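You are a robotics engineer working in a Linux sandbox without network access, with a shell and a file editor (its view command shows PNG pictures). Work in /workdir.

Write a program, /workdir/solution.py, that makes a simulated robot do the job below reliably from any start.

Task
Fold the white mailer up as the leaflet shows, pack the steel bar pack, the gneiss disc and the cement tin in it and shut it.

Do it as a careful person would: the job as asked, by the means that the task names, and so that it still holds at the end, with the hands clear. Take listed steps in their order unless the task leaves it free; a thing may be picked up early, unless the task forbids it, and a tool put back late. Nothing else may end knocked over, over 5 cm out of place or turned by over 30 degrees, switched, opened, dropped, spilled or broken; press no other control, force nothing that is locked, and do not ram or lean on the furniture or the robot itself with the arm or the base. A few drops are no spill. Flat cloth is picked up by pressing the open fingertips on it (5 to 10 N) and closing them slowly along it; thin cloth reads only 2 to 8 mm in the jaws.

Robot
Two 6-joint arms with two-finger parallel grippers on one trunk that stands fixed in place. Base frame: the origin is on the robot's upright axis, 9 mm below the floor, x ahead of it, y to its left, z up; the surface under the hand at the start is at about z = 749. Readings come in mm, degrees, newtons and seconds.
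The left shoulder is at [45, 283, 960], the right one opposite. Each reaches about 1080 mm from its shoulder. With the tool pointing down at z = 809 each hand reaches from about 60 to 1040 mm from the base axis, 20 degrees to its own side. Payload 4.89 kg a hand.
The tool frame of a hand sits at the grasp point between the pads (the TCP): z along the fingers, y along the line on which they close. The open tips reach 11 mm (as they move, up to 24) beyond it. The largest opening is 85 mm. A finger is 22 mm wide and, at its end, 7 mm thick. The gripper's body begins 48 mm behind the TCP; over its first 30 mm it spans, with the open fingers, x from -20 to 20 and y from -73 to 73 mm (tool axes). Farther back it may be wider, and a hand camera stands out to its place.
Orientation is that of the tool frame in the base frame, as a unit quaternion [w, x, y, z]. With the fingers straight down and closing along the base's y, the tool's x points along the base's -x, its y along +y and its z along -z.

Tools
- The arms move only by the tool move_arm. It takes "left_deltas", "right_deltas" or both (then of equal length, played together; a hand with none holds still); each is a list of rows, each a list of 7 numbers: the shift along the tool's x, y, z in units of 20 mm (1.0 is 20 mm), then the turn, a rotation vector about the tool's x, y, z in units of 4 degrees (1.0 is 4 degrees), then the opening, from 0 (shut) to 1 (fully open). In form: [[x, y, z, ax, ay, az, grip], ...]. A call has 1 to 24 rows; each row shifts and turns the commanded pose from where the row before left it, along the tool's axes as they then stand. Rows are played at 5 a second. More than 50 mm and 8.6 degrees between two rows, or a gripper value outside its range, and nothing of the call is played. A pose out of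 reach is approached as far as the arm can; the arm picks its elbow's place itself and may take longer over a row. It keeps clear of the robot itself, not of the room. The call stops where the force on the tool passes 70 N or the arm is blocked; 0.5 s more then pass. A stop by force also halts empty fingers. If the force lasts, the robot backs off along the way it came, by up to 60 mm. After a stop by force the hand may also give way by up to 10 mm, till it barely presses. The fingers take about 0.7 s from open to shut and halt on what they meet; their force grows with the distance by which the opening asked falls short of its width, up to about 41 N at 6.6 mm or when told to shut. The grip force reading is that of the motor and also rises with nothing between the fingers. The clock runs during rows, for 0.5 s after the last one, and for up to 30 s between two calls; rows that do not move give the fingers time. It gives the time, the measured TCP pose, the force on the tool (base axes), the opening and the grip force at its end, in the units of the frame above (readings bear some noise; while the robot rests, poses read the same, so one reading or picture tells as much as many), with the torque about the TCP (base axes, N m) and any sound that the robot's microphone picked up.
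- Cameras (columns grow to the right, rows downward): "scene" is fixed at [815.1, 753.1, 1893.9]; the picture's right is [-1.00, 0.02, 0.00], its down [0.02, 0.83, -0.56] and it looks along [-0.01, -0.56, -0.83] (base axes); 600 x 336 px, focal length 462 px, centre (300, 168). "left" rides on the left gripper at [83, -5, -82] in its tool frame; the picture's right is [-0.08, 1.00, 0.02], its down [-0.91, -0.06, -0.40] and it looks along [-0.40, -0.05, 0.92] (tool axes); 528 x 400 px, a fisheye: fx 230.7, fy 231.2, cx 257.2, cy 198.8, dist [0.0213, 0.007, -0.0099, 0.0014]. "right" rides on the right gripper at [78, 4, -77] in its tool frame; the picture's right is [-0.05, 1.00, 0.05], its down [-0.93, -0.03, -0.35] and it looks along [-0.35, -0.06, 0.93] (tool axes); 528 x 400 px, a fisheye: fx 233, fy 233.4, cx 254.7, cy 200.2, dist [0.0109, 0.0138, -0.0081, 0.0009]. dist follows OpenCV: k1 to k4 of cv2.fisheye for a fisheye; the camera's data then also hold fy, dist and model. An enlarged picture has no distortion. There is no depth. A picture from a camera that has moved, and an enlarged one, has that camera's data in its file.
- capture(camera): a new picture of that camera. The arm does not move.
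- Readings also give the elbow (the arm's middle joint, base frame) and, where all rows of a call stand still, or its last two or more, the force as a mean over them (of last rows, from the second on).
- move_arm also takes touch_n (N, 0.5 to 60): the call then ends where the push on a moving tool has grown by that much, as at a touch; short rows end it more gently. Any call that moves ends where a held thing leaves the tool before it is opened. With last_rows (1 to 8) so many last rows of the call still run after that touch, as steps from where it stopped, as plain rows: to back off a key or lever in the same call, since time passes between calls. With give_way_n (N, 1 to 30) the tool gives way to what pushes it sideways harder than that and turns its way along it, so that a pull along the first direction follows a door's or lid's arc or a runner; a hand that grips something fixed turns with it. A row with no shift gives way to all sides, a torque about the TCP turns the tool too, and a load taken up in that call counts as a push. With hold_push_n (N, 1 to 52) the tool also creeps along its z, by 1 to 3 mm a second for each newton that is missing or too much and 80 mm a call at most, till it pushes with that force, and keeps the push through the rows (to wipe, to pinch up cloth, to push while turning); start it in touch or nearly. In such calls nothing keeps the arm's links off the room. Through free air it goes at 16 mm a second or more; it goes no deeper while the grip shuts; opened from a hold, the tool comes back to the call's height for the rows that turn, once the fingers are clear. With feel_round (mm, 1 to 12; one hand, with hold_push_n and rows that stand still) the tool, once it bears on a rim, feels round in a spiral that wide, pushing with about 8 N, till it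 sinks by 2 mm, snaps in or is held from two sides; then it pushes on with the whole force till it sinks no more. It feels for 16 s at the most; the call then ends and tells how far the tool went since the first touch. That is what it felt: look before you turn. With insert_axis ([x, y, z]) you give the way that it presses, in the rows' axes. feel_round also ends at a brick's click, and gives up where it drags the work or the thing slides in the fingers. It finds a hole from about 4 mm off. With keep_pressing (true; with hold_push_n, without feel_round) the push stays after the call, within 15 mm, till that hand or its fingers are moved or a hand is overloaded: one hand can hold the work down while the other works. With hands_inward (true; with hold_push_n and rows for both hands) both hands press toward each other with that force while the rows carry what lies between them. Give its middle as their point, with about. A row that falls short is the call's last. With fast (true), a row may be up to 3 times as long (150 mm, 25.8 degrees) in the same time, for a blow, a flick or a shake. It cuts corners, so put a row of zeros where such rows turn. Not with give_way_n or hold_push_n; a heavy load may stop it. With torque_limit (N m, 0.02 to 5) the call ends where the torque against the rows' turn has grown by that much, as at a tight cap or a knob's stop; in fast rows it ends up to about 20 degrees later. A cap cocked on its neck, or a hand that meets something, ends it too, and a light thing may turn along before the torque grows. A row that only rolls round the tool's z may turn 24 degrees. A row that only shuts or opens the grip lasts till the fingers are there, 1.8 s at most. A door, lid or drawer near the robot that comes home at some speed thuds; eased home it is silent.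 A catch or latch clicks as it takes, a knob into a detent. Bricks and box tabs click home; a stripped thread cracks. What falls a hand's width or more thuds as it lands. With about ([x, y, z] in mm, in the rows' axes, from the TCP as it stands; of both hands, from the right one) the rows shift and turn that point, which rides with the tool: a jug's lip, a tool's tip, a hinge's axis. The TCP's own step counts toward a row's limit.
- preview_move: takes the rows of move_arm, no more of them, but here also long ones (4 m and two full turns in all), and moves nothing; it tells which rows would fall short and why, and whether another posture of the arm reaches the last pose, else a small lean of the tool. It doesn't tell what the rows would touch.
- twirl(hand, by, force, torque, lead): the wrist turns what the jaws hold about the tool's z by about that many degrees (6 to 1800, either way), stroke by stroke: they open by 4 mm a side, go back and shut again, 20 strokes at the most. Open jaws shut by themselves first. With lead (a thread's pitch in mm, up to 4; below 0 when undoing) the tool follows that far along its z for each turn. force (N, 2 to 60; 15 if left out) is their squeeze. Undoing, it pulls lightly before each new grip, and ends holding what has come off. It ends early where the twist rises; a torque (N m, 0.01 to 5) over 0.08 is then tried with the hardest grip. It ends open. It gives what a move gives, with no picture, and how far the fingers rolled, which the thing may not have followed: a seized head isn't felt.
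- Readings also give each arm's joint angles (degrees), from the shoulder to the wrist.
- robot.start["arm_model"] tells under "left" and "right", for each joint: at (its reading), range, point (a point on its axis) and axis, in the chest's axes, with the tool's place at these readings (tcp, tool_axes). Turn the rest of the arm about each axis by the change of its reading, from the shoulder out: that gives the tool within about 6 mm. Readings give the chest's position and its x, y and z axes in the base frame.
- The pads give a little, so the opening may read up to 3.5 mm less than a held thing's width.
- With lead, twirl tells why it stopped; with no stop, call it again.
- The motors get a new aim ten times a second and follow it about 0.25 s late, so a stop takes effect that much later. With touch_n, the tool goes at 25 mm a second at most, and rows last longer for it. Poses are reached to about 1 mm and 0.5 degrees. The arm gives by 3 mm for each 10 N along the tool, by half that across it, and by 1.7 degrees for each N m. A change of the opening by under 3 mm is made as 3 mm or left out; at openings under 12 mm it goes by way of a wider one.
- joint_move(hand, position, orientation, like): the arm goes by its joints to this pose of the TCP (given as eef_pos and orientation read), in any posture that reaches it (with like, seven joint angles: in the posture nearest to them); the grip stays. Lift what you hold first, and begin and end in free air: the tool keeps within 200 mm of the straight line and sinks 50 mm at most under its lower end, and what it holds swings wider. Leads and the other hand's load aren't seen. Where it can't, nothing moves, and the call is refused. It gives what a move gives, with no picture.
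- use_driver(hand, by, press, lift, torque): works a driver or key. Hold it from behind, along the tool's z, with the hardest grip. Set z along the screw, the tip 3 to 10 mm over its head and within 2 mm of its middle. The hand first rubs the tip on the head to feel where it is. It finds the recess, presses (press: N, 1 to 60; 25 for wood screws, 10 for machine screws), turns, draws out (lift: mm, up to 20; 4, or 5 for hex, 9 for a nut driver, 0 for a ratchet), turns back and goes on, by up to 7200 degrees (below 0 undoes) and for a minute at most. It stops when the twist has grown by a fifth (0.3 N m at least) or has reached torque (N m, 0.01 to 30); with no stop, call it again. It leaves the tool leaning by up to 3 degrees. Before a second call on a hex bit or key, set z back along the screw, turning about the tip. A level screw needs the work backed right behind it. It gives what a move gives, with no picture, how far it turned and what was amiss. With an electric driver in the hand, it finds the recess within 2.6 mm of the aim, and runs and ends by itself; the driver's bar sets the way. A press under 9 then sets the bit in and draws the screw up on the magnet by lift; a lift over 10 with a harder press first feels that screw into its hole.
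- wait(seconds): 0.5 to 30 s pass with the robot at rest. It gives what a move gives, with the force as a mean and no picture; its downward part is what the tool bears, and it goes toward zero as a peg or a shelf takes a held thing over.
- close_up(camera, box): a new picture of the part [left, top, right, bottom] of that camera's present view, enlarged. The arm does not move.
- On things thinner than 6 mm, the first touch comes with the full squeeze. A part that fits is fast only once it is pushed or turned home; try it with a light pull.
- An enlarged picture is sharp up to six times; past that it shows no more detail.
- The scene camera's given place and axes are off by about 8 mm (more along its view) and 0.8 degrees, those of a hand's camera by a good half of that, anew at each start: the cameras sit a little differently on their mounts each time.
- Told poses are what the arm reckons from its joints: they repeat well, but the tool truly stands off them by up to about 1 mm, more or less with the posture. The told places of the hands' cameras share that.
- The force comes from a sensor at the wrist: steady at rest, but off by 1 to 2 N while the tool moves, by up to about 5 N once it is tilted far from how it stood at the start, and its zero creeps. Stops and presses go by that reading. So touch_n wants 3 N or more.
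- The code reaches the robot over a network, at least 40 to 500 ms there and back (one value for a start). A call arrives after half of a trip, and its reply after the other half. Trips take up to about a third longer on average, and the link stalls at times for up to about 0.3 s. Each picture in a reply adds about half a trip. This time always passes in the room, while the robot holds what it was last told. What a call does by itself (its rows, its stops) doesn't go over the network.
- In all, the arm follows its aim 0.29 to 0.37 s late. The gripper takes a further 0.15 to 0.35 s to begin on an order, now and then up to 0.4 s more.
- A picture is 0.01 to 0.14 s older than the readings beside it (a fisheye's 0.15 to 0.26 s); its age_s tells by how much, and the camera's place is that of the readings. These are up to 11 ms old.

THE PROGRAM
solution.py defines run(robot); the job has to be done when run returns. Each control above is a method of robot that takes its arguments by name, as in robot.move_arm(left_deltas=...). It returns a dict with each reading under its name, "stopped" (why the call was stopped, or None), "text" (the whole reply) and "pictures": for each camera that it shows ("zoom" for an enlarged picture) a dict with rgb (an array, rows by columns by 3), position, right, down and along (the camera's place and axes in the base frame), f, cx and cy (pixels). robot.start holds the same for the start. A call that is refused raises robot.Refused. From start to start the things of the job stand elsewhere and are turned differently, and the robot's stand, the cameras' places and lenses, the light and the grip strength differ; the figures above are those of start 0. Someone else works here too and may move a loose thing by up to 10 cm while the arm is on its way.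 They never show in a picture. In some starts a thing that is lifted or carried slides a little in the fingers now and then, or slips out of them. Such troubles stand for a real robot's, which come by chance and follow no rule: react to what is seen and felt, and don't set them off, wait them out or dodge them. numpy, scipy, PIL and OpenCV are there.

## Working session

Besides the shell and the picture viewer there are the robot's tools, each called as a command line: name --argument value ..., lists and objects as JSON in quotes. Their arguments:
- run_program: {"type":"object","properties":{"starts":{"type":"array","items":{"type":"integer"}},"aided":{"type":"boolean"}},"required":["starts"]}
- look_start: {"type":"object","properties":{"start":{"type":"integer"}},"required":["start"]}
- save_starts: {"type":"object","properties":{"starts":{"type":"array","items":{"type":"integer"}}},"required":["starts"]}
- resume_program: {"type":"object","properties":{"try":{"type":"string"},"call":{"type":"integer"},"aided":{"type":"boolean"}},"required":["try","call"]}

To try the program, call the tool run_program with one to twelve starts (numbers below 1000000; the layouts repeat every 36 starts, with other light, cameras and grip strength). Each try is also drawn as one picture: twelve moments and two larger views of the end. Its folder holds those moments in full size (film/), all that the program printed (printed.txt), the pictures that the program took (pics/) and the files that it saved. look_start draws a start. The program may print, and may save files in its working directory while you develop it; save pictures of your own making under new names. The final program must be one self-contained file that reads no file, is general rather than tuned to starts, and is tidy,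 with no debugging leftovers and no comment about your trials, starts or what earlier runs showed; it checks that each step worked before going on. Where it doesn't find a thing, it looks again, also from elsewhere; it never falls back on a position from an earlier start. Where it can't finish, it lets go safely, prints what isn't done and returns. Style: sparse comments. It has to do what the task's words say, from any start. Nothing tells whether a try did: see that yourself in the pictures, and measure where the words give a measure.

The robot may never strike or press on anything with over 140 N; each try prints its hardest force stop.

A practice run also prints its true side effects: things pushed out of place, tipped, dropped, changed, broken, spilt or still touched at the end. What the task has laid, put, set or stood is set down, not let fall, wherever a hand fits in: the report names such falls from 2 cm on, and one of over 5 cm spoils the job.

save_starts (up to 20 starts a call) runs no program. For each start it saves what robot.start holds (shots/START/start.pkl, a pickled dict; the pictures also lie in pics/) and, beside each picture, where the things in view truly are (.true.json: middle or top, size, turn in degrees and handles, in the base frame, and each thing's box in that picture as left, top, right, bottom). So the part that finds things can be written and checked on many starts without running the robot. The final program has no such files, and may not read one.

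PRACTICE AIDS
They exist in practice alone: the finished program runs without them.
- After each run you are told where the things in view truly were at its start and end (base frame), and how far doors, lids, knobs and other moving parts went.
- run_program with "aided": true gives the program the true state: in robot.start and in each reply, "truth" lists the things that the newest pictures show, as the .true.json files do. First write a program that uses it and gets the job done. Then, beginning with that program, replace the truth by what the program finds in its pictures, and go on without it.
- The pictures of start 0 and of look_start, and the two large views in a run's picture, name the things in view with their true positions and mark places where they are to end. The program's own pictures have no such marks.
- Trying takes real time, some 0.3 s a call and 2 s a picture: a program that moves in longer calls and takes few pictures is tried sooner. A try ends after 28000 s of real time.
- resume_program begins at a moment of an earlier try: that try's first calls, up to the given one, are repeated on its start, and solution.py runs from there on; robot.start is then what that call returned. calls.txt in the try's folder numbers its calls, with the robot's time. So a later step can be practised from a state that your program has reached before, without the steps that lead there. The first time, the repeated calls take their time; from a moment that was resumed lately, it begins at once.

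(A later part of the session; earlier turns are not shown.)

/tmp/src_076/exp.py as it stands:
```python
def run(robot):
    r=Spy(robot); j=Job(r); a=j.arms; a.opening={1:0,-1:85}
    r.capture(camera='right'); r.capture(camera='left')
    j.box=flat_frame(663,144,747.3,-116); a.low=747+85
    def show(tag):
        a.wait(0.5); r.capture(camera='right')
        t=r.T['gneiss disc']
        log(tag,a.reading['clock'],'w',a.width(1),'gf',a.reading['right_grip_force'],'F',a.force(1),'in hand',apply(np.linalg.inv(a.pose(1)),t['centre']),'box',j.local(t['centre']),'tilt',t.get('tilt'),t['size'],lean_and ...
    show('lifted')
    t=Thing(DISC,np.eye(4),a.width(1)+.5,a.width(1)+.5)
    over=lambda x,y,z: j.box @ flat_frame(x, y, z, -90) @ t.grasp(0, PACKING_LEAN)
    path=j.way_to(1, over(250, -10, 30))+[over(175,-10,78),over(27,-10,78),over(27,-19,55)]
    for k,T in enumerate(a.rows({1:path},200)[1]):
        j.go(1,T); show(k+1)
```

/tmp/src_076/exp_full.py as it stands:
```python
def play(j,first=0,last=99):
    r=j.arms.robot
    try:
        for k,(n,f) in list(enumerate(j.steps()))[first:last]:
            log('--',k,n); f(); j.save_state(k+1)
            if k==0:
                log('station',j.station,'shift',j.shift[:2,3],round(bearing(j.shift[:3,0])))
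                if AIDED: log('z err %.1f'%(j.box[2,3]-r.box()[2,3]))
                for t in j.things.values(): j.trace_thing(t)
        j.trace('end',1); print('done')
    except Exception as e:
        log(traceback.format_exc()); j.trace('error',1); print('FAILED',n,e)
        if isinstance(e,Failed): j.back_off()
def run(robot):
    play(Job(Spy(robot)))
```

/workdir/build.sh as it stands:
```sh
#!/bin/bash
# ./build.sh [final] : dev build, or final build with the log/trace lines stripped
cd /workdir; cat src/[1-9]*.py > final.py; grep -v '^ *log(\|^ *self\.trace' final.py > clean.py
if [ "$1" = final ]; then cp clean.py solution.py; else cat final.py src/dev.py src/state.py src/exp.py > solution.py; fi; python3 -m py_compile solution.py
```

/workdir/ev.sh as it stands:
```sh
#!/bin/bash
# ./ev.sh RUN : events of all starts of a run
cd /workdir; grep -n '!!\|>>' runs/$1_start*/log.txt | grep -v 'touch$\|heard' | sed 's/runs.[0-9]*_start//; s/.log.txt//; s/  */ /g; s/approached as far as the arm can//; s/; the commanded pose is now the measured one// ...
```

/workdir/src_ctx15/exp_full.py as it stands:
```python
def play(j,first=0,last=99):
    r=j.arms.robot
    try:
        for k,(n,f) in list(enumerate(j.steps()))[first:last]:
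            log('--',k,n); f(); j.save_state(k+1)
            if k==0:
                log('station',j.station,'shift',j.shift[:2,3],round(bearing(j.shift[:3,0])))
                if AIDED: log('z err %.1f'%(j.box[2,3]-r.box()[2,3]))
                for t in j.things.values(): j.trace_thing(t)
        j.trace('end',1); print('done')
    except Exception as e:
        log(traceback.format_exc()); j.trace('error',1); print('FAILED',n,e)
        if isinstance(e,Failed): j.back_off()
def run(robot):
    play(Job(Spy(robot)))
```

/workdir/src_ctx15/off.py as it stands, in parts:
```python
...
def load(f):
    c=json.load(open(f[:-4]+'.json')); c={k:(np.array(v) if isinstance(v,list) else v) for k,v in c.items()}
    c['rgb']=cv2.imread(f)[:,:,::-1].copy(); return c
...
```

run_program --starts '[313,316,317,318]' --aided true

```text
start 313: the program ran to its end; ended at 1037 s after 582 calls; force stops 0; side effects: none; picture: runs/078_start313/film.png
truly, at the start (base frame, mm): white mailer middle [731.0, 237.0, 740.0], turned -144.0 degrees; steel bar pack middle [898.0, 470.0, 747.0], turned -4.0 degrees; white mailer inside top [734.0, 234.0, 741.0], turned -144.0 degrees; gneiss disc middle [597.0, -31.0, 748.0], turned 119.0 degrees; cement tin middle [760.0, -76.0, 747.0], turned -159.0 degrees; white mailer right inner wall middle [567.0, 116.0, 740.0], turned to 0.0 degrees (shut 90.0, open 0.0); white mailer right back ear middle [683.0, 88.0, 740.0], turned to 0.0 degrees (shut 90.0, open 0.0); white mailer right wall top middle [595.0, 136.0, 740.0], turned to 0.0 degrees (shut 90.0, open 0.0); white mailer right lid wing middle [749.0, 20.0, 740.0], turned to 0.0 degrees (shut 90.0, open 0.0); white mailer right outer wall middle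 [623.0, 157.0, 740.0], turned to 0.0 degrees (shut 90.0, open 0.0); white mailer right front ear middle [575.0, 235.0, 740.0], turned to -0.0 degrees (shut 90.0, open 0.0); white mailer front wall middle [676.0, 312.0, 740.0], turned to 0.0 degrees (shut 90.0, open 0.0); white mailer back wall middle [787.0, 162.0, 740.0], turned to -0.0 degrees (shut 90.0, open 0.0); white mailer lid middle [841.0, 89.0, 740.0], turned to -0.0 degrees (shut 90.0, open 0.0); white mailer left front ear middle [780.0, 387.0, 740.0], turned to -0.0 degrees (shut 90.0, open 0.0); white mailer tuck flap middle [893.0, 18.0, 740.0], turned to -0.0 degrees (shut 90.0, open 0.0)
truly, at the end (base frame, mm): white mailer left wall top middle [674.0, 267.0, 803.0], turned to 93.7 degrees (shut 90.0, open 0.0); white mailer right wall top middle [602.0, 80.0, 803.0], turned to 80.9 degrees (shut 90.0, open 0.0); white mailer left outer wall middle [675.0, 270.0, 772.0], turned to 89.6 degrees (shut 90.0, open 0.0); white mailer right outer wall middle [600.0, 77.0, 772.0], turned to 89.6 degrees (shut 90.0, open 0.0); white mailer left inner wall middle [673.0, 264.0, 771.0], turned to 85.6 degrees (shut 90.0, open 0.0); white mailer left lid wing middle [670.0, 257.0, 777.0], turned to 96.2 degrees (shut 90.0, open 0.0); white mailer right inner wall middle [603.0, 84.0, 773.0], turned to 98.4 degrees (shut 90.0, open 0.0); white mailer right lid wing middle [605.0, 89.0, 777.0], turned to 93.3 degrees (shut 90.0, open 0.0); white mailer lid middle [638.0, 174.0, 801.0], turned to 91.1 degrees (shut 90.0, open 0.0); white mailer front wall middle [580.0, 196.0, 771.0], turned to 89.3 degrees (shut 90.0, open 0.0); white mailer tuck flap middle [583.0, 195.0, 770.0], turned to 88.5 degrees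 (shut 90.0, open 0.0); white mailer back wall middle [695.0, 152.0, 772.0], turned to 91.1 degrees (shut 90.0, open 0.0)
truly, parts that move: white mailer right inner wall turns from 90 (shut) to 0 (open) degrees: 0 at the start, 0 to 120.2 on the way, 98.4 at the end; white mailer right back ear turns from 90 (shut) to 0 (open) degrees: 0 at the start, -13.1 to 156.2 on the way, 89.6 at the end; white mailer right wall top turns from 90 (shut) to 0 (open) degrees: 0 at the start, 0 to 98.7 on the way, 80.9 at the end; white mailer right lid wing turns from 90 (shut) to 0 (open) degrees: 0 at the start, 0 to 158.2 on the way, 93.3 at the end; white mailer right outer wall turns from 90 (shut) to 0 (open) degrees: 0 at the start, 0 to 90.4 on the way, 89.6 at the end; white mailer right front ear turns from 90 (shut) to 0 (open) degrees: -0 at the start, -27.9 to 158.2 on the way, 89.6 at the end; white mailer front wall turns from 90 (shut) to 0 (open) degrees: 0 at the start, -4.3 to 146.7 on the way, 89.3 at the end; white mailer back wall turns from 90 (shut) to 0 (open) degrees: -0 at the start, -0.8 to 141.1 on the way, 91.1 at the end
done

start 316: the program ran to its end; ended at 1044 s after 599 calls; force stops 0; side effects: none; picture: runs/078_start316/film.png
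truly, at the start (base frame, mm): white mailer middle [575.0, 359.0, 746.0], turned -77.0 degrees; steel bar pack middle [441.0, 152.0, 753.0], turned -17.0 degrees; white mailer inside top [579.0, 360.0, 748.0], turned -77.0 degrees; gneiss disc middle [688.0, 728.0, 754.0], turned -51.0 degrees; cement tin middle [524.0, 82.0, 754.0], turned -164.0 degrees; white mailer left front ear middle [458.0, 464.0, 746.0], turned to -0.0 degrees (shut 90.0, open 0.0); white mailer left wall top middle [538.0, 525.0, 746.0], turned to 0.0 degrees (shut 90.0, open 0.0); white mailer left outer wall middle [546.0, 491.0, 746.0], turned to 0.0 degrees (shut 90.0, open 0.0); white mailer left inner wall middle [531.0, 558.0, 746.0], turned to 0.0 degrees (shut 90.0, open 0.0); white mailer right inner wall middle [619.0, 160.0, 746.0], turned to 0.0 degrees (shut 90.0, open 0.0); white mailer front wall middle [484.0, 339.0, 746.0], turned to 0.0 degrees (shut 90.0, open 0.0); white mailer right wall top middle [612.0, 193.0, 746.0], turned to 0.0 degrees (shut 90.0, open 0.0); white mailer right front ear middle [513.0, 215.0, 746.0], turned to -0.0 degrees (shut 90.0, open 0.0); white mailer right outer wall middle [604.0, 227.0, 746.0], turned to 0.0 degrees (shut 90.0, open 0.0); white mailer left back ear middle [637.0, 503.0, 746.0], turned to 0.0 degrees (shut 90.0, open 0.0); white mailer right back ear middle [692.0, 255.0, 746.0], turned to 0.0 degrees (shut 90.0, open 0.0)
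truly, at the end (base frame, mm): white mailer middle [468.0, 141.0, 746.0], turned -92.0 degrees; white mailer right wall top middle [465.0, 41.0, 809.0], turned to 87.7 degrees (shut 90.0, open 0.0); white mailer left wall top middle [472.0, 241.0, 809.0], turned to 88.8 degrees (shut 90.0, open 0.0); white mailer right front ear middle [430.0, 43.0, 777.0], turned to 89.5 degrees (shut 90.0, open 0.0); white mailer right outer wall middle [465.0, 38.0, 778.0], turned to 89.6 degrees (shut 90.0, open 0.0); white mailer left outer wall middle [472.0, 245.0, 778.0], turned to 89.6 degrees (shut 90.0, open 0.0); white mailer right inner wall middle [465.0, 45.0, 778.0], turned to 91.7 degrees (shut 90.0, open 0.0); white mailer right lid wing middle [465.0, 51.0, 784.0], turned to 94.8 degrees (shut 90.0, open 0.0); white mailer left inner wall middle [472.0, 238.0, 778.0], turned to 90.5 degrees (shut 90.0, open 0.0); white mailer left lid wing middle [472.0, 232.0, 784.0], turned to 94.0 degrees (shut 90.0, open 0.0); white mailer lid middle [469.0, 141.0, 807.0], turned to 91.1 degrees (shut 90.0, open 0.0); white mailer front wall middle [407.0, 144.0, 777.0], turned to 89.3 degrees (shut 90.0, open 0.0); white mailer tuck flap middle [410.0, 144.0, 776.0], turned to 88.5 degrees (shut 90.0, open 0.0); white mailer back wall middle [529.0, 139.0, 778.0], turned to 91.1 degrees (shut 90.0, open 0.0)
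truly, parts that move: white mailer left front ear turns from 90 (shut) to 0 (open) degrees: -0 at the start, -23.9 to 162.2 on the way, 89.5 at the end; white mailer left wall top turns from 90 (shut) to 0 (open) degrees: 0 at the start, 0 to 98.8 on the way, 88.8 at the end; white mailer left outer wall turns from 90 (shut) to 0 (open) degrees: 0 at the start, 0 to 90.5 on the way, 89.6 at the end; white mailer left inner wall turns from 90 (shut) to 0 (open) degrees: 0 at the start, 0 to 118.7 on the way, 90.5 at the end; white mailer right inner wall turns from 90 (shut) to 0 (open) degrees: 0 at the start, 0 to 119.6 on the way, 91.7 at the end; white mailer front wall turns from 90 (shut) to 0 (open) degrees: 0 at the start, -4.3 to 145 on the way, 89.3 at the end; white mailer right wall top turns from 90 (shut) to 0 (open) degrees: 0 at the start, 0 to 98.8 on the way, 87.7 at the end; white mailer right front ear turns from 90 (shut) to 0 (open) degrees: -0 at the start, -23.9 to 160.1 on the way, 89.5 at the end
done

start 317: the program ran to its end; ended at 871 s after 479 calls; force stops 0; side effects: sp tin on the floor; picture: runs/078_start317/film.png
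truly, at the start (base frame, mm): white mailer middle [484.0, 442.0, 742.0], turned -88.0 degrees; steel bar pack middle [631.0, 138.0, 749.0], turned -9.0 degrees; white mailer inside top [488.0, 442.0, 744.0], turned -88.0 degrees; gneiss disc middle [763.0, 745.0, 750.0], turned -28.0 degrees; cement tin middle [628.0, 262.0, 750.0], turned -35.0 degrees; white mailer right inner wall middle [492.0, 238.0, 742.0], turned to 0.0 degrees (shut 90.0, open 0.0); white mailer left back ear middle [571.0, 573.0, 742.0], turned to 0.0 degrees (shut 90.0, open 0.0); white mailer left outer wall middle [479.0, 577.0, 742.0], turned to 0.0 degrees (shut 90.0, open 0.0); white mailer left wall top middle [478.0, 612.0, 742.0], turned to 0.0 degrees (shut 90.0, open 0.0); white mailer left inner wall middle [476.0, 646.0, 742.0], turned to 0.0 degrees (shut 90.0, open 0.0); white mailer right wall top middle [491.0, 273.0, 742.0], turned to 0.0 degrees (shut 90.0, open 0.0); white mailer back wall middle [577.0, 446.0, 742.0], turned to -0.0 degrees (shut 90.0, open 0.0); white mailer left lid wing middle [665.0, 565.0, 742.0], turned to 0.0 degrees (shut 90.0, open 0.0); white mailer left front ear middle [388.0, 566.0, 742.0], turned to -0.0 degrees (shut 90.0, open 0.0); white mailer right outer wall middle [490.0, 307.0, 742.0], turned to 0.0 degrees (shut 90.0, open 0.0); white mailer lid middle [669.0, 449.0, 742.0], turned to -0.0 degrees (shut 90.0, open 0.0)
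truly, at the end (base frame, mm): white mailer middle [477.0, 108.0, 742.0], turned -94.0 degrees; steel bar pack middle [488.0, 163.0, 752.0], turned 176.0 degrees; white mailer inside top [481.0, 108.0, 744.0], turned -94.0 degrees; gneiss disc middle [453.0, 58.0, 753.0], turned 29.0 degrees; cement tin middle [471.0, -36.0, 10.0], turned -39.0 degrees; white mailer tuck flap middle [537.0, 104.0, 953.0], turned to -0.2 degrees (shut 90.0, open 0.0); white mailer right lid wing middle [529.0, -11.0, 866.0], turned to 0.0 degrees (shut 90.0, open 0.0); white mailer lid middle [538.0, 104.0, 865.0], turned to 0.6 degrees (shut 90.0, open 0.0); white mailer right wall top middle [470.0, 8.0, 806.0], turned to 88.1 degrees (shut 90.0, open 0.0); white mailer left lid wing middle [546.0, 219.0, 866.0], turned to 0.0 degrees (shut 90.0, open 0.0); white mailer right back ear middle [503.0, 6.0, 773.0], turned to 89.5 degrees (shut 90.0, open 0.0); white mailer right inner wall middle [470.0, 12.0, 775.0], turned to 91.3 degrees (shut 90.0, open 0.0); white mailer back wall middle [538.0, 104.0, 774.0], turned to 89.9 degrees (shut 90.0, open 0.0); white mailer right outer wall middle [469.0, 5.0, 774.0], turned to 89.6 degrees (shut 90.0, open 0.0); white mailer left wall top middle [484.0, 208.0, 806.0], turned to 88.7 degrees (shut 90.0, open 0.0); white mailer front wall middle [415.0, 113.0, 774.0], turned to 89.5 degrees (shut 90.0, open 0.0)
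truly, parts that move: white mailer right inner wall turns from 90 (shut) to 0 (open) degrees: 0 at the start, 0 to 119.7 on the way, 91.3 at the end; white mailer left back ear turns from 90 (shut) to 0 (open) degrees: 0 at the start, -11.8 to 159.9 on the way, 89.5 at the end; white mailer left outer wall turns from 90 (shut) to 0 (open) degrees: 0 at the start, 0 to 90.4 on the way, 89.6 at the end; white mailer left wall top turns from 90 (shut) to 0 (open) degrees: 0 at the start, 0 to 98.5 on the way, 88.7 at the end; white mailer left inner wall turns from 90 (shut) to 0 (open) degrees: 0 at the start, 0 to 114.6 on the way, 90.7 at the end; white mailer right wall top turns from 90 (shut) to 0 (open) degrees: 0 at the start, 0 to 99 on the way, 88.1 at the end; white mailer back wall turns from 90 (shut) to 0 (open) degrees: -0 at the start, -0 to 140.5 on the way, 89.9 at the end; white mailer left lid wing turns from 90 (shut) to 0 (open) degrees: 0 at the start, 0 to 0 on the way, 0 at the end
FAILED packing the cement tin the cement tin was not found

start 318: the program ran to its end; ended at 1052 s after 586 calls; force stops 0; side effects: none; picture: runs/078_start318/film.png
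truly, at the start (base frame, mm): white mailer middle [785.0, 368.0, 741.0], turned 54.0 degrees; steel bar pack middle [678.0, 795.0, 748.0], turned 37.0 degrees; white mailer inside top [782.0, 370.0, 743.0], turned 54.0 degrees; gneiss disc middle [484.0, 99.0, 749.0], turned 168.0 degrees; cement tin middle [510.0, -27.0, 748.0], turned -86.0 degrees; white mailer tuck flap middle [564.0, 526.0, 741.0], turned to -0.0 degrees (shut 90.0, open 0.0); white mailer lid middle [635.0, 475.0, 741.0], turned to -0.0 degrees (shut 90.0, open 0.0); white mailer left lid wing middle [567.0, 382.0, 741.0], turned to 0.0 degrees (shut 90.0, open 0.0); white mailer right lid wing middle [702.0, 569.0, 741.0], turned to 0.0 degrees (shut 90.0, open 0.0); white mailer back wall middle [710.0, 422.0, 741.0], turned to -0.0 degrees (shut 90.0, open 0.0); white mailer left back ear middle [637.0, 317.0, 741.0], turned to 0.0 degrees (shut 90.0, open 0.0); white mailer right back ear middle [785.0, 524.0, 741.0], turned to 0.0 degrees (shut 90.0, open 0.0); white mailer left inner wall middle [667.0, 202.0, 741.0], turned to 0.0 degrees (shut 90.0, open 0.0); white mailer left outer wall middle [707.0, 258.0, 741.0], turned to 0.0 degrees (shut 90.0, open 0.0); white mailer left wall top middle [686.0, 229.0, 741.0], turned to 0.0 degrees (shut 90.0, open 0.0)
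truly, at the end (base frame, mm): white mailer middle [505.0, 115.0, 741.0], turned -105.0 degrees; white mailer left wall top middle [531.0, 212.0, 804.0], turned to 87.9 degrees (shut 90.0, open 0.0); white mailer right wall top middle [479.0, 18.0, 804.0], turned to 90.4 degrees (shut 90.0, open 0.0); white mailer left outer wall middle [532.0, 215.0, 773.0], turned to 89.6 degrees (shut 90.0, open 0.0); white mailer right outer wall middle [478.0, 15.0, 773.0], turned to 89.6 degrees (shut 90.0, open 0.0); white mailer left inner wall middle [530.0, 208.0, 773.0], turned to 91.5 degrees (shut 90.0, open 0.0); white mailer left lid wing middle [529.0, 202.0, 778.0], turned to 95.0 degrees (shut 90.0, open 0.0); white mailer right lid wing middle [482.0, 28.0, 778.0], turned to 94.6 degrees (shut 90.0, open 0.0); white mailer right inner wall middle [480.0, 22.0, 773.0], turned to 88.9 degrees (shut 90.0, open 0.0); white mailer lid middle [506.0, 115.0, 802.0], turned to 91.0 degrees (shut 90.0, open 0.0); white mailer front wall middle [446.0, 131.0, 772.0], turned to 89.2 degrees (shut 90.0, open 0.0); white mailer tuck flap middle [448.0, 130.0, 771.0], turned to 88.6 degrees (shut 90.0, open 0.0); white mailer back wall middle [564.0, 99.0, 773.0], turned to 91.2 degrees (shut 90.0, open 0.0)
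truly, parts that move: white mailer tuck flap turns from 90 (shut) to 0 (open) degrees: -0 at the start, -1.2 to 103.4 on the way, 88.6 at the end; white mailer lid turns from 90 (shut) to 0 (open) degrees: -0 at the start, -9.6 to 91 on the way, 91 at the end; white mailer left lid wing turns from 90 (shut) to 0 (open) degrees: 0 at the start, 0 to 161.7 on the way, 95 at the end; white mailer right lid wing turns from 90 (shut) to 0 (open) degrees: 0 at the start, 0 to 160.6 on the way, 94.6 at the end; white mailer back wall turns from 90 (shut) to 0 (open) degrees: -0 at the start, -0 to 140.2 on the way, 91.2 at the end; white mailer left back ear turns from 90 (shut) to 0 (open) degrees: 0 at the start, -11.1 to 156.5 on the way, 89.5 at the end; white mailer right back ear turns from 90 (shut) to 0 (open) degrees: 0 at the start, -11.1 to 156 on the way, 89.5 at the end; white mailer left inner wall turns from 90 (shut) to 0 (open) degrees: 0 at the start, 0 to 112.2 on the way, 91.5 at the end
done
```

```bash
cd /workdir && ./ev.sh 078; sed -n '/packing the cement/,$p' runs/078_start317/log.txt | cut -c1-150 | head -20; python3 /tmp/tab.py 078; grep -h "laid back" runs/078*/log.txt | cut -c1-120; python3 - <<'EOF'
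import pickle,numpy as np
s=pickle.load(open('/workdir/runs/078_start317/state_12.pkl','rb'))
print((np.linalg.inv(s['table']['frame'])@s['box'])[:3,3])
EOF
```

```text
313:135:!! staged steel bar pack 0
313:136:!! failed: staged
313:138:!! forced take_to
313:147:!! fetch
313:175:!! staged gneiss disc -25
313:176:!! failed: staged
313:188:!! disc forward -31.5
313:215:!! staged cement tin -10
313:216:!! failed: staged
313:226: >> 466 stopped in row 8 (right hand): LEFT
313:227:!! failed: a thing slipped from the fingers
313:279: >> 569 stopped in row 2 (right hand): LEFT
316:131:!! staged steel bar pack 0
316:132:!! failed: staged
316:140:!! forced take_to
316:148:!! fetch
316:152:!! forced take_to
316:160:!! fetch
316:188:!! staged gneiss disc -25
316:189:!! failed: staged
316:200:!! disc forward -28.75
316:228:!! staged cement tin -10
316:229:!! failed: staged
317:60: >> 109 the right forearm leant on something, up to 4 N
317:103: >> 186 left hand out of reach, : row 1 (row 1: the arm can't take that pose from this posture; short by 0.0 mm and 3.0 degrees)
317:124: >> 215 right hand out of reach, : row 1 (row 1: the arm can't take that pose from this posture; short by 0.0 mm and 3.0 degrees)
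317:140:!! staged steel bar pack -25
317:141:!! failed: staged
317:149:!! forced take_to
317:159:!! fetch
317:188:!! staged gneiss disc -10
317:189:!! failed: staged
317:200:!! disc forward -30.0
317:229:!! staged cement tin 0
317:230:!! failed: staged
318:27: >> 45 stopped in row 1 (left hand): LEFT
318:28:!! failed: a thing slipped from the fingers
318:153:!! staged steel bar pack 0
318:154:!! failed: staged
318:156:!! forced take_to
318:163: >> 325 stopped in row 3 (left hand): LEFT
318:164:!! failed: a thing slipped from the fingers
318:166:!! fetch
318:192: >> 390 stopped in row 9 (left hand): LEFT
318:193:!! failed: a thing slipped from the fingers
318:198:!! disc forward -31.9
318:228:!! staged cement tin -10
318:229:!! failed: staged
-- 12 packing the cement tin
   spot cement tin [0.48]
   thing cement tin err [ 1.7 -1.3] size [52.2 52.2] [54. 54. 18.] 
      >> 429 touch
429 788.5 set down   l[-223  -71  182] e0 w85 F[-1  0  0] r[199   1   6] e0 w52 F[ 0 -1  0] box [ 0 -1  0  0] bw=90 fw=90 low=90 lwt=89 riw=91 row=90 
      >> 430 heard: thud
      >> 431 heard: thud
!! staged cement tin 0
!! failed: staged
   spot cement tin []
      ~~ drift right [-1.3  1.5 -0.4] 0.35
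      ~~ drift left [-0.7 -0.8 -0.6] 0.51
   spot cement tin []
      ~~ drift right [-1.6 -0.5 -0.8] 0.51
   spot cement tin []
Traceback (most recent call last):
  File "solution.py", line 1798, in pack
    self.put_in(self.things[name], side)
    ~~~~~~~~~~~^^^^^^^^^^^^^^^^^^^^^^^^^
  File "solution.py", line 2135, in put_in
078_start313 rd 25.0 rt 26.5 w 45 disc (31,-31.5) (54,-20.1) (54,-20.1) front -45.1 tin (20,28) back 54.1 gap 7.2 pack edge -32
078_start316 rd 28.0 rt 24.5 w 45 disc (27,-27.1) (53,-20.2) (53,-20.2) front -48.2 tin (17,28) back 52.1 gap 7.1 pack edge -34
078_start317 rd 27.0 rt 27.0 w 49 disc (27,-29.2) (26,-20.2) (52,-20.5) front -47.5 tin (101,322) back 348.8 gap 291.8 pack edge -31
078_start318 rd 25.0 rt 27.0 w 46 disc (27,-33.0) (52,-20.2) (52,-20.2) front -45.2 tin (20,30) back 57.2 gap 7.8 pack edge -33
401 699.0 laid back  l[ 27 -19   7] e0 w58 F[0 0 0] r[223 -71 183] e1 w85 F[ 1  0 -1] box [-3 -1 -1  0] bw=90 fw=90 lfe=
432 734.5 laid back  l[ 26 -20   7] e1 w64 F[ 0  0 -1] r[224 -71 183] e1 w85 F[0 0 0] box [0 0 0 0] bw=90 fw=90 liw=90 l
395 733.7 laid back  l[ 27 -20   8] e1 w62 F[0 0 0] r[224 -67 183] e0 w85 F[ 0 -1  0] box [0 0 0 0] bw=90 fw=90 liw=91 l
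421 731.5 laid back  l[ 27 -20   7] e1 w57 F[0 0 0] r[223 -72 183] e0 w85 F[0 0 0] box [ 1 -1  0  0] bw=90 fw=90 liw=92 
[-189.24636447  151.5873512     0.        ]
```

```bash
cd /workdir && cp src/exp_full.py src/exp.py && ./build.sh final && awk 'length>120' solution.py | wc -l && wc -l solution.py && grep -n "log(\|trace\|open(\|pickle\|sys\." solution.py; python3 -m pyflakes solution.py 2>&1 | head; cp solution.py cand_079.py
```

```text
0
1965 solution.py
335:    return np.log(rgb.mean(-1) + 8)
339:    return np.log(rgb + 8) @ np.float32([red, green, blue])
python3.13: No module named pyflakes
```

run_program --starts '[336,337,338,339,340,341,342,343,344,345,346,347]'

```text
start 336: the program ran to its end; ended at 864 s after 401 calls; force stops 0; side effects: none; picture: runs/079_start336/film.png
truly, at the start (base frame, mm): white mailer middle [745.0, 9.0, 736.0], turned -132.0 degrees; steel bar pack middle [635.0, -256.0, 743.0], turned -59.0 degrees; white mailer inside top [748.0, 6.0, 737.0], turned -132.0 degrees; gneiss disc middle [463.0, -152.0, 743.0], turned -81.0 degrees; cement tin middle [1041.0, 86.0, 743.0], turned 161.0 degrees; white mailer left front ear middle [762.0, 165.0, 736.0], turned to -0.0 degrees (shut 90.0, open 0.0); white mailer right inner wall middle [609.0, -143.0, 736.0], turned to 0.0 degrees (shut 90.0, open 0.0); white mailer left wall top middle [859.0, 135.0, 736.0], turned to 0.0 degrees (shut 90.0, open 0.0); white mailer left inner wall middle [882.0, 161.0, 736.0], turned to 0.0 degrees (shut 90.0, open 0.0); white mailer left outer wall middle [836.0, 109.0, 736.0], turned to 0.0 degrees (shut 90.0, open 0.0); white mailer right wall top middle [632.0, -117.0, 736.0], turned to 0.0 degrees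 (shut 90.0, open 0.0); white mailer front wall middle [676.0, 71.0, 736.0], turned to 0.0 degrees (shut 90.0, open 0.0); white mailer right outer wall middle [655.0, -92.0, 736.0], turned to 0.0 degrees (shut 90.0, open 0.0); white mailer right back ear middle [728.0, -147.0, 736.0], turned to 0.0 degrees (shut 90.0, open 0.0); white mailer right front ear middle [592.0, -25.0, 736.0], turned to -0.0 degrees (shut 90.0, open 0.0); white mailer right lid wing middle [806.0, -201.0, 736.0], turned to 0.0 degrees (shut 90.0, open 0.0)
truly, at the end (base frame, mm): white mailer right wall top middle [598.0, -109.0, 799.0], turned to 85.5 degrees (shut 90.0, open 0.0); white mailer left wall top middle [717.0, 52.0, 799.0], turned to 90.7 degrees (shut 90.0, open 0.0); white mailer right outer wall middle [596.0, -112.0, 768.0], turned to 89.6 degrees (shut 90.0, open 0.0); white mailer left outer wall middle [719.0, 55.0, 768.0], turned to 89.6 degrees (shut 90.0, open 0.0); white mailer right inner wall middle [600.0, -106.0, 768.0], turned to 93.8 degrees (shut 90.0, open 0.0); white mailer right lid wing middle [604.0, -101.0, 773.0], turned to 94.5 degrees (shut 90.0, open 0.0); white mailer left inner wall middle [715.0, 49.0, 768.0], turned to 88.7 degrees (shut 90.0, open 0.0); white mailer left lid wing middle [711.0, 44.0, 773.0], turned to 95.8 degrees (shut 90.0, open 0.0); white mailer lid middle [658.0, -29.0, 797.0], turned to 91.0 degrees (shut 90.0, open 0.0); white mailer front wall middle [608.0, 8.0, 767.0], turned to 89.2 degrees (shut 90.0, open 0.0); white mailer back wall middle [706.0, -65.0, 767.0], turned to 91.2 degrees (shut 90.0, open 0.0)
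truly, parts that move: white mailer left front ear turns from 90 (shut) to 0 (open) degrees: -0 at the start, -27.9 to 158.9 on the way, 89.5 at the end; white mailer right inner wall turns from 90 (shut) to 0 (open) degrees: 0 at the start, 0 to 120.9 on the way, 93.8 at the end; white mailer left wall top turns from 90 (shut) to 0 (open) degrees: 0 at the start, 0 to 98.4 on the way, 90.7 at the end; white mailer left inner wall turns from 90 (shut) to 0 (open) degrees: 0 at the start, 0 to 120.4 on the way, 88.7 at the end; white mailer left outer wall turns from 90 (shut) to 0 (open) degrees: 0 at the start, 0 to 90.4 on the way, 89.6 at the end; white mailer right wall top turns from 90 (shut) to 0 (open) degrees: 0 at the start, 0 to 99 on the way, 85.5 at the end; white mailer front wall turns from 90 (shut) to 0 (open) degrees: 0 at the start, -4.5 to 147 on the way, 89.2 at the end; white mailer right outer wall turns from 90 (shut) to 0 (open) degrees: 0 at the start, 0 to 90.4 on the way, 89.6 at the end
The mailer is folded, packed and shut.

start 337: the program ran to its end; ended at 757 s after 348 calls; force stops 0; side effects: none; picture: runs/079_start337/film.png
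truly, at the start (base frame, mm): white mailer middle [672.0, 128.0, 733.0], turned -131.0 degrees; steel bar pack middle [661.0, -218.0, 740.0], turned 83.0 degrees; white mailer inside top [675.0, 125.0, 735.0], turned -131.0 degrees; gneiss disc middle [947.0, 349.0, 741.0], turned -24.0 degrees; cement tin middle [491.0, -156.0, 741.0], turned 58.0 degrees; white mailer right inner wall middle [539.0, -28.0, 733.0], turned to 0.0 degrees (shut 90.0, open 0.0); white mailer right wall top middle [562.0, -2.0, 733.0], turned to 0.0 degrees (shut 90.0, open 0.0); white mailer right back ear middle [659.0, -29.0, 733.0], turned to 0.0 degrees (shut 90.0, open 0.0); white mailer right outer wall middle [584.0, 25.0, 733.0], turned to 0.0 degrees (shut 90.0, open 0.0); white mailer right lid wing middle [738.0, -81.0, 733.0], turned to 0.0 degrees (shut 90.0, open 0.0); white mailer left front ear middle [685.0, 284.0, 733.0], turned to -0.0 degrees (shut 90.0, open 0.0); white mailer right front ear middle [519.0, 90.0, 733.0], turned to -0.0 degrees (shut 90.0, open 0.0); white mailer front wall middle [601.0, 188.0, 733.0], turned to 0.0 degrees (shut 90.0, open 0.0); white mailer left outer wall middle [760.0, 230.0, 733.0], turned to 0.0 degrees (shut 90.0, open 0.0); white mailer left wall top middle [782.0, 257.0, 733.0], turned to 0.0 degrees (shut 90.0, open 0.0); white mailer left inner wall middle [805.0, 283.0, 733.0], turned to 0.0 degrees (shut 90.0, open 0.0)
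truly, at the end (base frame, mm): white mailer right wall top middle [626.0, 36.0, 797.0], turned to 85.2 degrees (shut 90.0, open 0.0); white mailer left wall top middle [712.0, 217.0, 796.0], turned to 93.7 degrees (shut 90.0, open 0.0); white mailer right outer wall middle [625.0, 33.0, 765.0], turned to 89.6 degrees (shut 90.0, open 0.0); white mailer left outer wall middle [713.0, 220.0, 765.0], turned to 89.6 degrees (shut 90.0, open 0.0); white mailer right inner wall middle [628.0, 39.0, 766.0], turned to 94.1 degrees (shut 90.0, open 0.0); white mailer right lid wing middle [631.0, 45.0, 771.0], turned to 95.8 degrees (shut 90.0, open 0.0); white mailer left lid wing middle [708.0, 208.0, 771.0], turned to 95.0 degrees (shut 90.0, open 0.0); white mailer left inner wall middle [710.0, 214.0, 765.0], turned to 85.7 degrees (shut 90.0, open 0.0); white mailer lid middle [669.0, 126.0, 794.0], turned to 91.2 degrees (shut 90.0, open 0.0); white mailer front wall middle [613.0, 153.0, 764.0], turned to 89.2 degrees (shut 90.0, open 0.0); white mailer back wall middle [724.0, 100.0, 765.0], turned to 91.0 degrees (shut 90.0, open 0.0)
truly, parts that move: white mailer right inner wall turns from 90 (shut) to 0 (open) degrees: 0 at the start, 0 to 115.6 on the way, 94.1 at the end; white mailer right wall top turns from 90 (shut) to 0 (open) degrees: 0 at the start, 0 to 99.3 on the way, 85.2 at the end; white mailer right back ear turns from 90 (shut) to 0 (open) degrees: 0 at the start, -14.2 to 157.6 on the way, 89.6 at the end; white mailer right outer wall turns from 90 (shut) to 0 (open) degrees: 0 at the start, 0 to 90.5 on the way, 89.6 at the end; white mailer right lid wing turns from 90 (shut) to 0 (open) degrees: 0 at the start, 0 to 162.4 on the way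, 95.8 at the end; white mailer left front ear turns from 90 (shut) to 0 (open) degrees: -0 at the start, -27.9 to 158.6 on the way, 89.5 at the end; white mailer right front ear turns from 90 (shut) to 0 (open) degrees: -0 at the start, -27.9 to 159.2 on the way, 89.5 at the end; white mailer front wall turns from 90 (shut) to 0 (open) degrees: 0 at the start, -4.1 to 147 on the way, 89.2 at the end
The mailer is folded, packed and shut.

start 338: the program ran to its end; ended at 809 s after 388 calls; force stops 0; side effects: none; picture: runs/079_start338/film.png
truly, at the start (base frame, mm): white mailer middle [715.0, -80.0, 740.0], turned -94.0 degrees; steel bar pack middle [912.0, 167.0, 748.0], turned -74.0 degrees; white mailer inside top [719.0, -80.0, 742.0], turned -94.0 degrees; gneiss disc middle [496.0, -153.0, 747.0], turned 33.0 degrees; cement tin middle [526.0, -284.0, 747.0], turned -110.0 degrees; white mailer right front ear middle [615.0, -201.0, 740.0], turned to -0.0 degrees (shut 90.0, open 0.0); white mailer right inner wall middle [702.0, -284.0, 740.0], turned to 0.0 degrees (shut 90.0, open 0.0); white mailer right wall top middle [704.0, -249.0, 740.0], turned to 0.0 degrees (shut 90.0, open 0.0); white mailer right outer wall middle [706.0, -215.0, 740.0], turned to 0.0 degrees (shut 90.0, open 0.0); white mailer left inner wall middle [727.0, 124.0, 740.0], turned to 0.0 degrees (shut 90.0, open 0.0); white mailer left wall top middle [725.0, 90.0, 740.0], turned to 0.0 degrees (shut 90.0, open 0.0); white mailer front wall middle [622.0, -74.0, 740.0], turned to 0.0 degrees (shut 90.0, open 0.0); white mailer left outer wall middle [723.0, 55.0, 740.0], turned to 0.0 degrees (shut 90.0, open 0.0); white mailer left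 front ear middle [631.0, 53.0, 740.0], turned to -0.0 degrees (shut 90.0, open 0.0); white mailer right back ear middle [798.0, -213.0, 740.0], turned to 0.0 degrees (shut 90.0, open 0.0); white mailer left back ear middle [814.0, 42.0, 740.0], turned to 0.0 degrees (shut 90.0, open 0.0)
truly, at the end (base frame, mm): white mailer right wall top middle [563.0, -177.0, 803.0], turned to 90.7 degrees (shut 90.0, open 0.0); white mailer left wall top middle [690.0, -23.0, 803.0], turned to 85.8 degrees (shut 90.0, open 0.0); white mailer right outer wall middle [561.0, -180.0, 772.0], turned to 89.6 degrees (shut 90.0, open 0.0); white mailer left outer wall middle [692.0, -20.0, 772.0], turned to 89.6 degrees (shut 90.0, open 0.0); white mailer right inner wall middle [565.0, -174.0, 772.0], turned to 88.7 degrees (shut 90.0, open 0.0); white mailer right lid wing middle [569.0, -169.0, 777.0], turned to 95.5 degrees (shut 90.0, open 0.0); white mailer left inner wall middle [688.0, -26.0, 773.0], turned to 93.5 degrees (shut 90.0, open 0.0); white mailer left lid wing middle [684.0, -31.0, 777.0], turned to 95.1 degrees (shut 90.0, open 0.0); white mailer lid middle [627.0, -100.0, 801.0], turned to 91.0 degrees (shut 90.0, open 0.0); white mailer front wall middle [579.0, -61.0, 771.0], turned to 89.2 degrees (shut 90.0, open 0.0); white mailer back wall middle [673.0, -139.0, 772.0], turned to 91.2 degrees (shut 90.0, open 0.0)
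truly, parts that move: white mailer right front ear turns from 90 (shut) to 0 (open) degrees: -0 at the start, -27.1 to 160.3 on the way, 89.5 at the end; white mailer right inner wall turns from 90 (shut) to 0 (open) degrees: 0 at the start, 0 to 119.3 on the way, 88.7 at the end; white mailer right wall top turns from 90 (shut) to 0 (open) degrees: 0 at the start, 0 to 99.3 on the way, 90.7 at the end; white mailer right outer wall turns from 90 (shut) to 0 (open) degrees: 0 at the start, 0 to 90.4 on the way, 89.6 at the end; white mailer left inner wall turns from 90 (shut) to 0 (open) degrees: 0 at the start, 0 to 113.5 on the way, 93.5 at the end; white mailer left wall top turns from 90 (shut) to 0 (open) degrees: 0 at the start, 0 to 98.5 on the way, 85.8 at the end; white mailer front wall turns from 90 (shut) to 0 (open) degrees: 0 at the start, -3.9 to 146.2 on the way, 89.2 at the end; white mailer left outer wall turns from 90 (shut) to 0 (open) degrees: 0 at the start, 0 to 90.4 on the way, 89.6 at the end
The mailer is folded, packed and shut.

start 339: the program ran to its end; ended at 901 s after 408 calls; force stops 0; side effects: none; picture: runs/079_start339/film.png
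truly, at the start (base frame, mm): white mailer middle [589.0, 433.0, 746.0], turned -104.0 degrees; steel bar pack middle [587.0, -38.0, 753.0], turned -166.0 degrees; white mailer inside top [593.0, 432.0, 747.0], turned -104.0 degrees; gneiss disc middle [490.0, 122.0, 753.0], turned -80.0 degrees; cement tin middle [638.0, 715.0, 753.0], turned 20.0 degrees; white mailer front wall middle [499.0, 456.0, 746.0], turned to 0.0 degrees (shut 90.0, open 0.0); white mailer left front ear middle [532.0, 580.0, 746.0], turned to -0.0 degrees (shut 90.0, open 0.0); white mailer right inner wall middle [538.0, 236.0, 746.0], turned to 0.0 degrees (shut 90.0, open 0.0); white mailer right front ear middle [468.0, 333.0, 746.0], turned to -0.0 degrees (shut 90.0, open 0.0); white mailer left outer wall middle [622.0, 564.0, 746.0], turned to 0.0 degrees (shut 90.0, open 0.0); white mailer right wall top middle [546.0, 269.0, 746.0], turned to 0.0 degrees (shut 90.0, open 0.0); white mailer left wall top middle [631.0, 598.0, 746.0], turned to 0.0 degrees (shut 90.0, open 0.0); white mailer left inner wall middle [639.0, 631.0, 746.0], turned to 0.0 degrees (shut 90.0, open 0.0); white mailer right back ear middle [646.0, 287.0, 746.0], turned to 0.0 degrees (shut 90.0, open 0.0); white mailer right outer wall middle [555.0, 303.0, 746.0], turned to 0.0 degrees (shut 90.0, open 0.0); white mailer right lid wing middle [740.0, 275.0, 746.0], turned to 0.0 degrees (shut 90.0, open 0.0)
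truly, at the end (base frame, mm): white mailer right wall top middle [478.0, 18.0, 809.0], turned to 86.6 degrees (shut 90.0, open 0.0); white mailer left wall top middle [527.0, 213.0, 809.0], turned to 88.7 degrees (shut 90.0, open 0.0); white mailer right outer wall middle [478.0, 15.0, 777.0], turned to 89.6 degrees (shut 90.0, open 0.0); white mailer left outer wall middle [528.0, 216.0, 777.0], turned to 89.6 degrees (shut 90.0, open 0.0); white mailer right inner wall middle [479.0, 22.0, 778.0], turned to 92.8 degrees (shut 90.0, open 0.0); white mailer right lid wing middle [481.0, 28.0, 783.0], turned to 94.7 degrees (shut 90.0, open 0.0); white mailer left inner wall middle [526.0, 209.0, 778.0], turned to 90.6 degrees (shut 90.0, open 0.0); white mailer left lid wing middle [525.0, 203.0, 783.0], turned to 94.1 degrees (shut 90.0, open 0.0); white mailer lid middle [503.0, 115.0, 806.0], turned to 91.0 degrees (shut 90.0, open 0.0); white mailer front wall middle [443.0, 131.0, 777.0], turned to 89.2 degrees (shut 90.0, open 0.0)
truly, parts that move: white mailer front wall turns from 90 (shut) to 0 (open) degrees: 0 at the start, -4.3 to 146.1 on the way, 89.2 at the end; white mailer left front ear turns from 90 (shut) to 0 (open) degrees: -0 at the start, -27 to 160.7 on the way, 89.5 at the end; white mailer right inner wall turns from 90 (shut) to 0 (open) degrees: 0 at the start, 0 to 120.4 on the way, 92.8 at the end; white mailer right front ear turns from 90 (shut) to 0 (open) degrees: -0 at the start, -27 to 159.3 on the way, 89.5 at the end; white mailer left outer wall turns from 90 (shut) to 0 (open) degrees: 0 at the start, 0 to 90.4 on the way, 89.6 at the end; white mailer right wall top turns from 90 (shut) to 0 (open) degrees: 0 at the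 start, 0 to 99.3 on the way, 86.6 at the end; white mailer left wall top turns from 90 (shut) to 0 (open) degrees: 0 at the start, 0 to 98.8 on the way, 88.7 at the end; white mailer left inner wall turns from 90 (shut) to 0 (open) degrees: 0 at the start, 0 to 119.5 on the way, 90.6 at the end
The mailer is folded, packed and shut.

start 340: the program ran to its end; ended at 781 s after 358 calls; force stops 0; side effects: none; picture: runs/079_start340/film.png
truly, at the start (base frame, mm): white mailer middle [691.0, 150.0, 749.0], turned -134.0 degrees; steel bar pack middle [917.0, 438.0, 755.0], turned 73.0 degrees; white mailer inside top [694.0, 147.0, 750.0], turned -134.0 degrees; gneiss disc middle [605.0, -244.0, 756.0], turned -90.0 degrees; cement tin middle [499.0, -34.0, 757.0], turned -27.0 degrees; white mailer front wall middle [624.0, 214.0, 749.0], turned to 0.0 degrees (shut 90.0, open 0.0); white mailer right front ear middle [536.0, 121.0, 749.0], turned to -0.0 degrees (shut 90.0, open 0.0); white mailer left front ear middle [712.0, 306.0, 749.0], turned to -0.0 degrees (shut 90.0, open 0.0); white mailer right outer wall middle [597.0, 52.0, 749.0], turned to 0.0 degrees (shut 90.0, open 0.0); white mailer right lid wing middle [745.0, -61.0, 749.0], turned to 0.0 degrees (shut 90.0, open 0.0); white mailer left outer wall middle [784.0, 248.0, 749.0], turned to 0.0 degrees (shut 90.0, open 0.0); white mailer right back ear middle [669.0, -5.0, 749.0], turned to 0.0 degrees (shut 90.0, open 0.0); white mailer right wall top middle [573.0, 27.0, 749.0], turned to 0.0 degrees (shut 90.0, open 0.0); white mailer right inner wall middle [550.0, 2.0, 749.0], turned to 0.0 degrees (shut 90.0, open 0.0); white mailer left wall top middle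 [808.0, 273.0, 749.0], turned to 0.0 degrees (shut 90.0, open 0.0); white mailer back wall middle [758.0, 86.0, 749.0], turned to -0.0 degrees (shut 90.0, open 0.0)
truly, at the end (base frame, mm): white mailer right wall top middle [622.0, 54.0, 812.0], turned to 86.2 degrees (shut 90.0, open 0.0); white mailer left wall top middle [709.0, 235.0, 812.0], turned to 89.3 degrees (shut 90.0, open 0.0); white mailer right outer wall middle [620.0, 51.0, 780.0], turned to 89.6 degrees (shut 90.0, open 0.0); white mailer left outer wall middle [711.0, 238.0, 780.0], turned to 89.6 degrees (shut 90.0, open 0.0); white mailer right inner wall middle [623.0, 58.0, 781.0], turned to 93.1 degrees (shut 90.0, open 0.0); white mailer left inner wall middle [708.0, 231.0, 781.0], turned to 90.0 degrees (shut 90.0, open 0.0); white mailer right lid wing middle [627.0, 63.0, 786.0], turned to 94.8 degrees (shut 90.0, open 0.0); white mailer left lid wing middle [705.0, 226.0, 786.0], turned to 94.3 degrees (shut 90.0, open 0.0); white mailer lid middle [666.0, 144.0, 809.0], turned to 91.1 degrees (shut 90.0, open 0.0); white mailer front wall middle [610.0, 172.0, 780.0], turned to 89.2 degrees (shut 90.0, open 0.0)
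truly, parts that move: white mailer front wall turns from 90 (shut) to 0 (open) degrees: 0 at the start, -4.2 to 148.5 on the way, 89.2 at the end; white mailer right front ear turns from 90 (shut) to 0 (open) degrees: -0 at the start, -34.4 to 159 on the way, 89.5 at the end; white mailer left front ear turns from 90 (shut) to 0 (open) degrees: -0 at the start, -34.4 to 161.1 on the way, 89.5 at the end; white mailer right outer wall turns from 90 (shut) to 0 (open) degrees: 0 at the start, 0 to 90.4 on the way, 89.6 at the end; white mailer right lid wing turns from 90 (shut) to 0 (open) degrees: 0 at the start, 0 to 161.5 on the way, 94.8 at the end; white mailer left outer wall turns from 90 (shut) to 0 (open) degrees: 0 at the start, 0 to 90.5 on the way, 89.6 at the end; white mailer right back ear turns from 90 (shut) to 0 (open) degrees: 0 at the start, -16.6 to 158.6 on the way, 89.6 at the end; white mailer right wall top turns from 90 (shut) to 0 (open) degrees: 0 at the start, 0 to 98.9 on the way, 86.2 at the end
The mailer is folded, packed and shut.

start 341: the program ran to its end; ended at 797 s after 394 calls; force stops 0; side effects: none; picture: runs/079_start341/film.png
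truly, at the start (base frame, mm): white mailer middle [697.0, 30.0, 732.0], turned -153.0 degrees; steel bar pack middle [611.0, -215.0, 739.0], turned -164.0 degrees; white mailer inside top [699.0, 26.0, 734.0], turned -153.0 degrees; gneiss disc middle [428.0, -126.0, 739.0], turned -86.0 degrees; cement tin middle [1094.0, 265.0, 740.0], turned 60.0 degrees; white mailer right lid wing middle [680.0, -188.0, 732.0], turned to 0.0 degrees (shut 90.0, open 0.0); white mailer tuck flap middle [822.0, -212.0, 732.0], turned to -0.0 degrees (shut 90.0, open 0.0); white mailer lid middle [782.0, -134.0, 732.0], turned to -0.0 degrees (shut 90.0, open 0.0); white mailer right back ear middle [626.0, -110.0, 732.0], turned to 0.0 degrees (shut 90.0, open 0.0); white mailer left front ear middle [768.0, 170.0, 732.0], turned to -0.0 degrees (shut 90.0, open 0.0); white mailer front wall middle [655.0, 112.0, 732.0], turned to 0.0 degrees (shut 90.0, open 0.0); white mailer back wall middle [740.0, -53.0, 732.0], turned to -0.0 degrees (shut 90.0, open 0.0); white mailer right front ear middle [542.0, 53.0, 732.0], turned to -0.0 degrees (shut 90.0, open 0.0); white mailer left lid wing middle [885.0, -82.0, 732.0], turned to 0.0 degrees (shut 90.0, open 0.0); white mailer right outer wall middle [577.0, -32.0, 732.0], turned to 0.0 degrees (shut 90.0, open 0.0); white mailer right wall top middle [546.0, -48.0, 732.0], turned to 0.0 degrees (shut 90.0, open 0.0)
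truly, at the end (base frame, mm): white mailer right wall top middle [592.0, -34.0, 796.0], turned to 85.6 degrees (shut 90.0, open 0.0); white mailer left wall top middle [702.0, 134.0, 795.0], turned to 86.9 degrees (shut 90.0, open 0.0); white mailer right outer wall middle [590.0, -36.0, 764.0], turned to 89.6 degrees (shut 90.0, open 0.0); white mailer left outer wall middle [704.0, 137.0, 764.0], turned to 89.6 degrees (shut 90.0, open 0.0); white mailer right inner wall middle [594.0, -30.0, 765.0], turned to 93.7 degrees (shut 90.0, open 0.0); white mailer right lid wing middle [598.0, -25.0, 770.0], turned to 94.7 degrees (shut 90.0, open 0.0); white mailer left inner wall middle [700.0, 131.0, 765.0], turned to 92.5 degrees (shut 90.0, open 0.0); white mailer left lid wing middle [697.0, 125.0, 770.0], turned to 95.4 degrees (shut 90.0, open 0.0); white mailer lid middle [647.0, 50.0, 793.0], turned to 91.2 degrees (shut 90.0, open 0.0); white mailer front wall middle [595.0, 84.0, 763.0], turned to 89.3 degrees (shut 90.0, open 0.0)
truly, parts that move: white mailer right lid wing turns from 90 (shut) to 0 (open) degrees: 0 at the start, 0 to 160.6 on the way, 94.7 at the end; white mailer tuck flap turns from 90 (shut) to 0 (open) degrees: -0 at the start, -0.6 to 117.1 on the way, 88.4 at the end; white mailer lid turns from 90 (shut) to 0 (open) degrees: -0 at the start, -4.5 to 91.2 on the way, 91.2 at the end; white mailer right back ear turns from 90 (shut) to 0 (open) degrees: 0 at the start, -16.1 to 156.4 on the way, 89.6 at the end; white mailer left front ear turns from 90 (shut) to 0 (open) degrees: -0 at the start, -27.9 to 160.9 on the way, 89.5 at the end; white mailer front wall turns from 90 (shut) to 0 (open) degrees: 0 at the start, -4.4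 to 146.6 on the way, 89.3 at the end; white mailer back wall turns from 90 (shut) to 0 (open) degrees: -0 at the start, -0.8 to 142.1 on the way, 91 at the end; white mailer right front ear turns from 90 (shut) to 0 (open) degrees: -0 at the start, -27.9 to 159.3 on the way, 89.5 at the end
The mailer is folded, packed and shut.

start 342: the program ran to its end; ended at 718 s after 348 calls; force stops 0; side effects: none; picture: runs/079_start342/film.png
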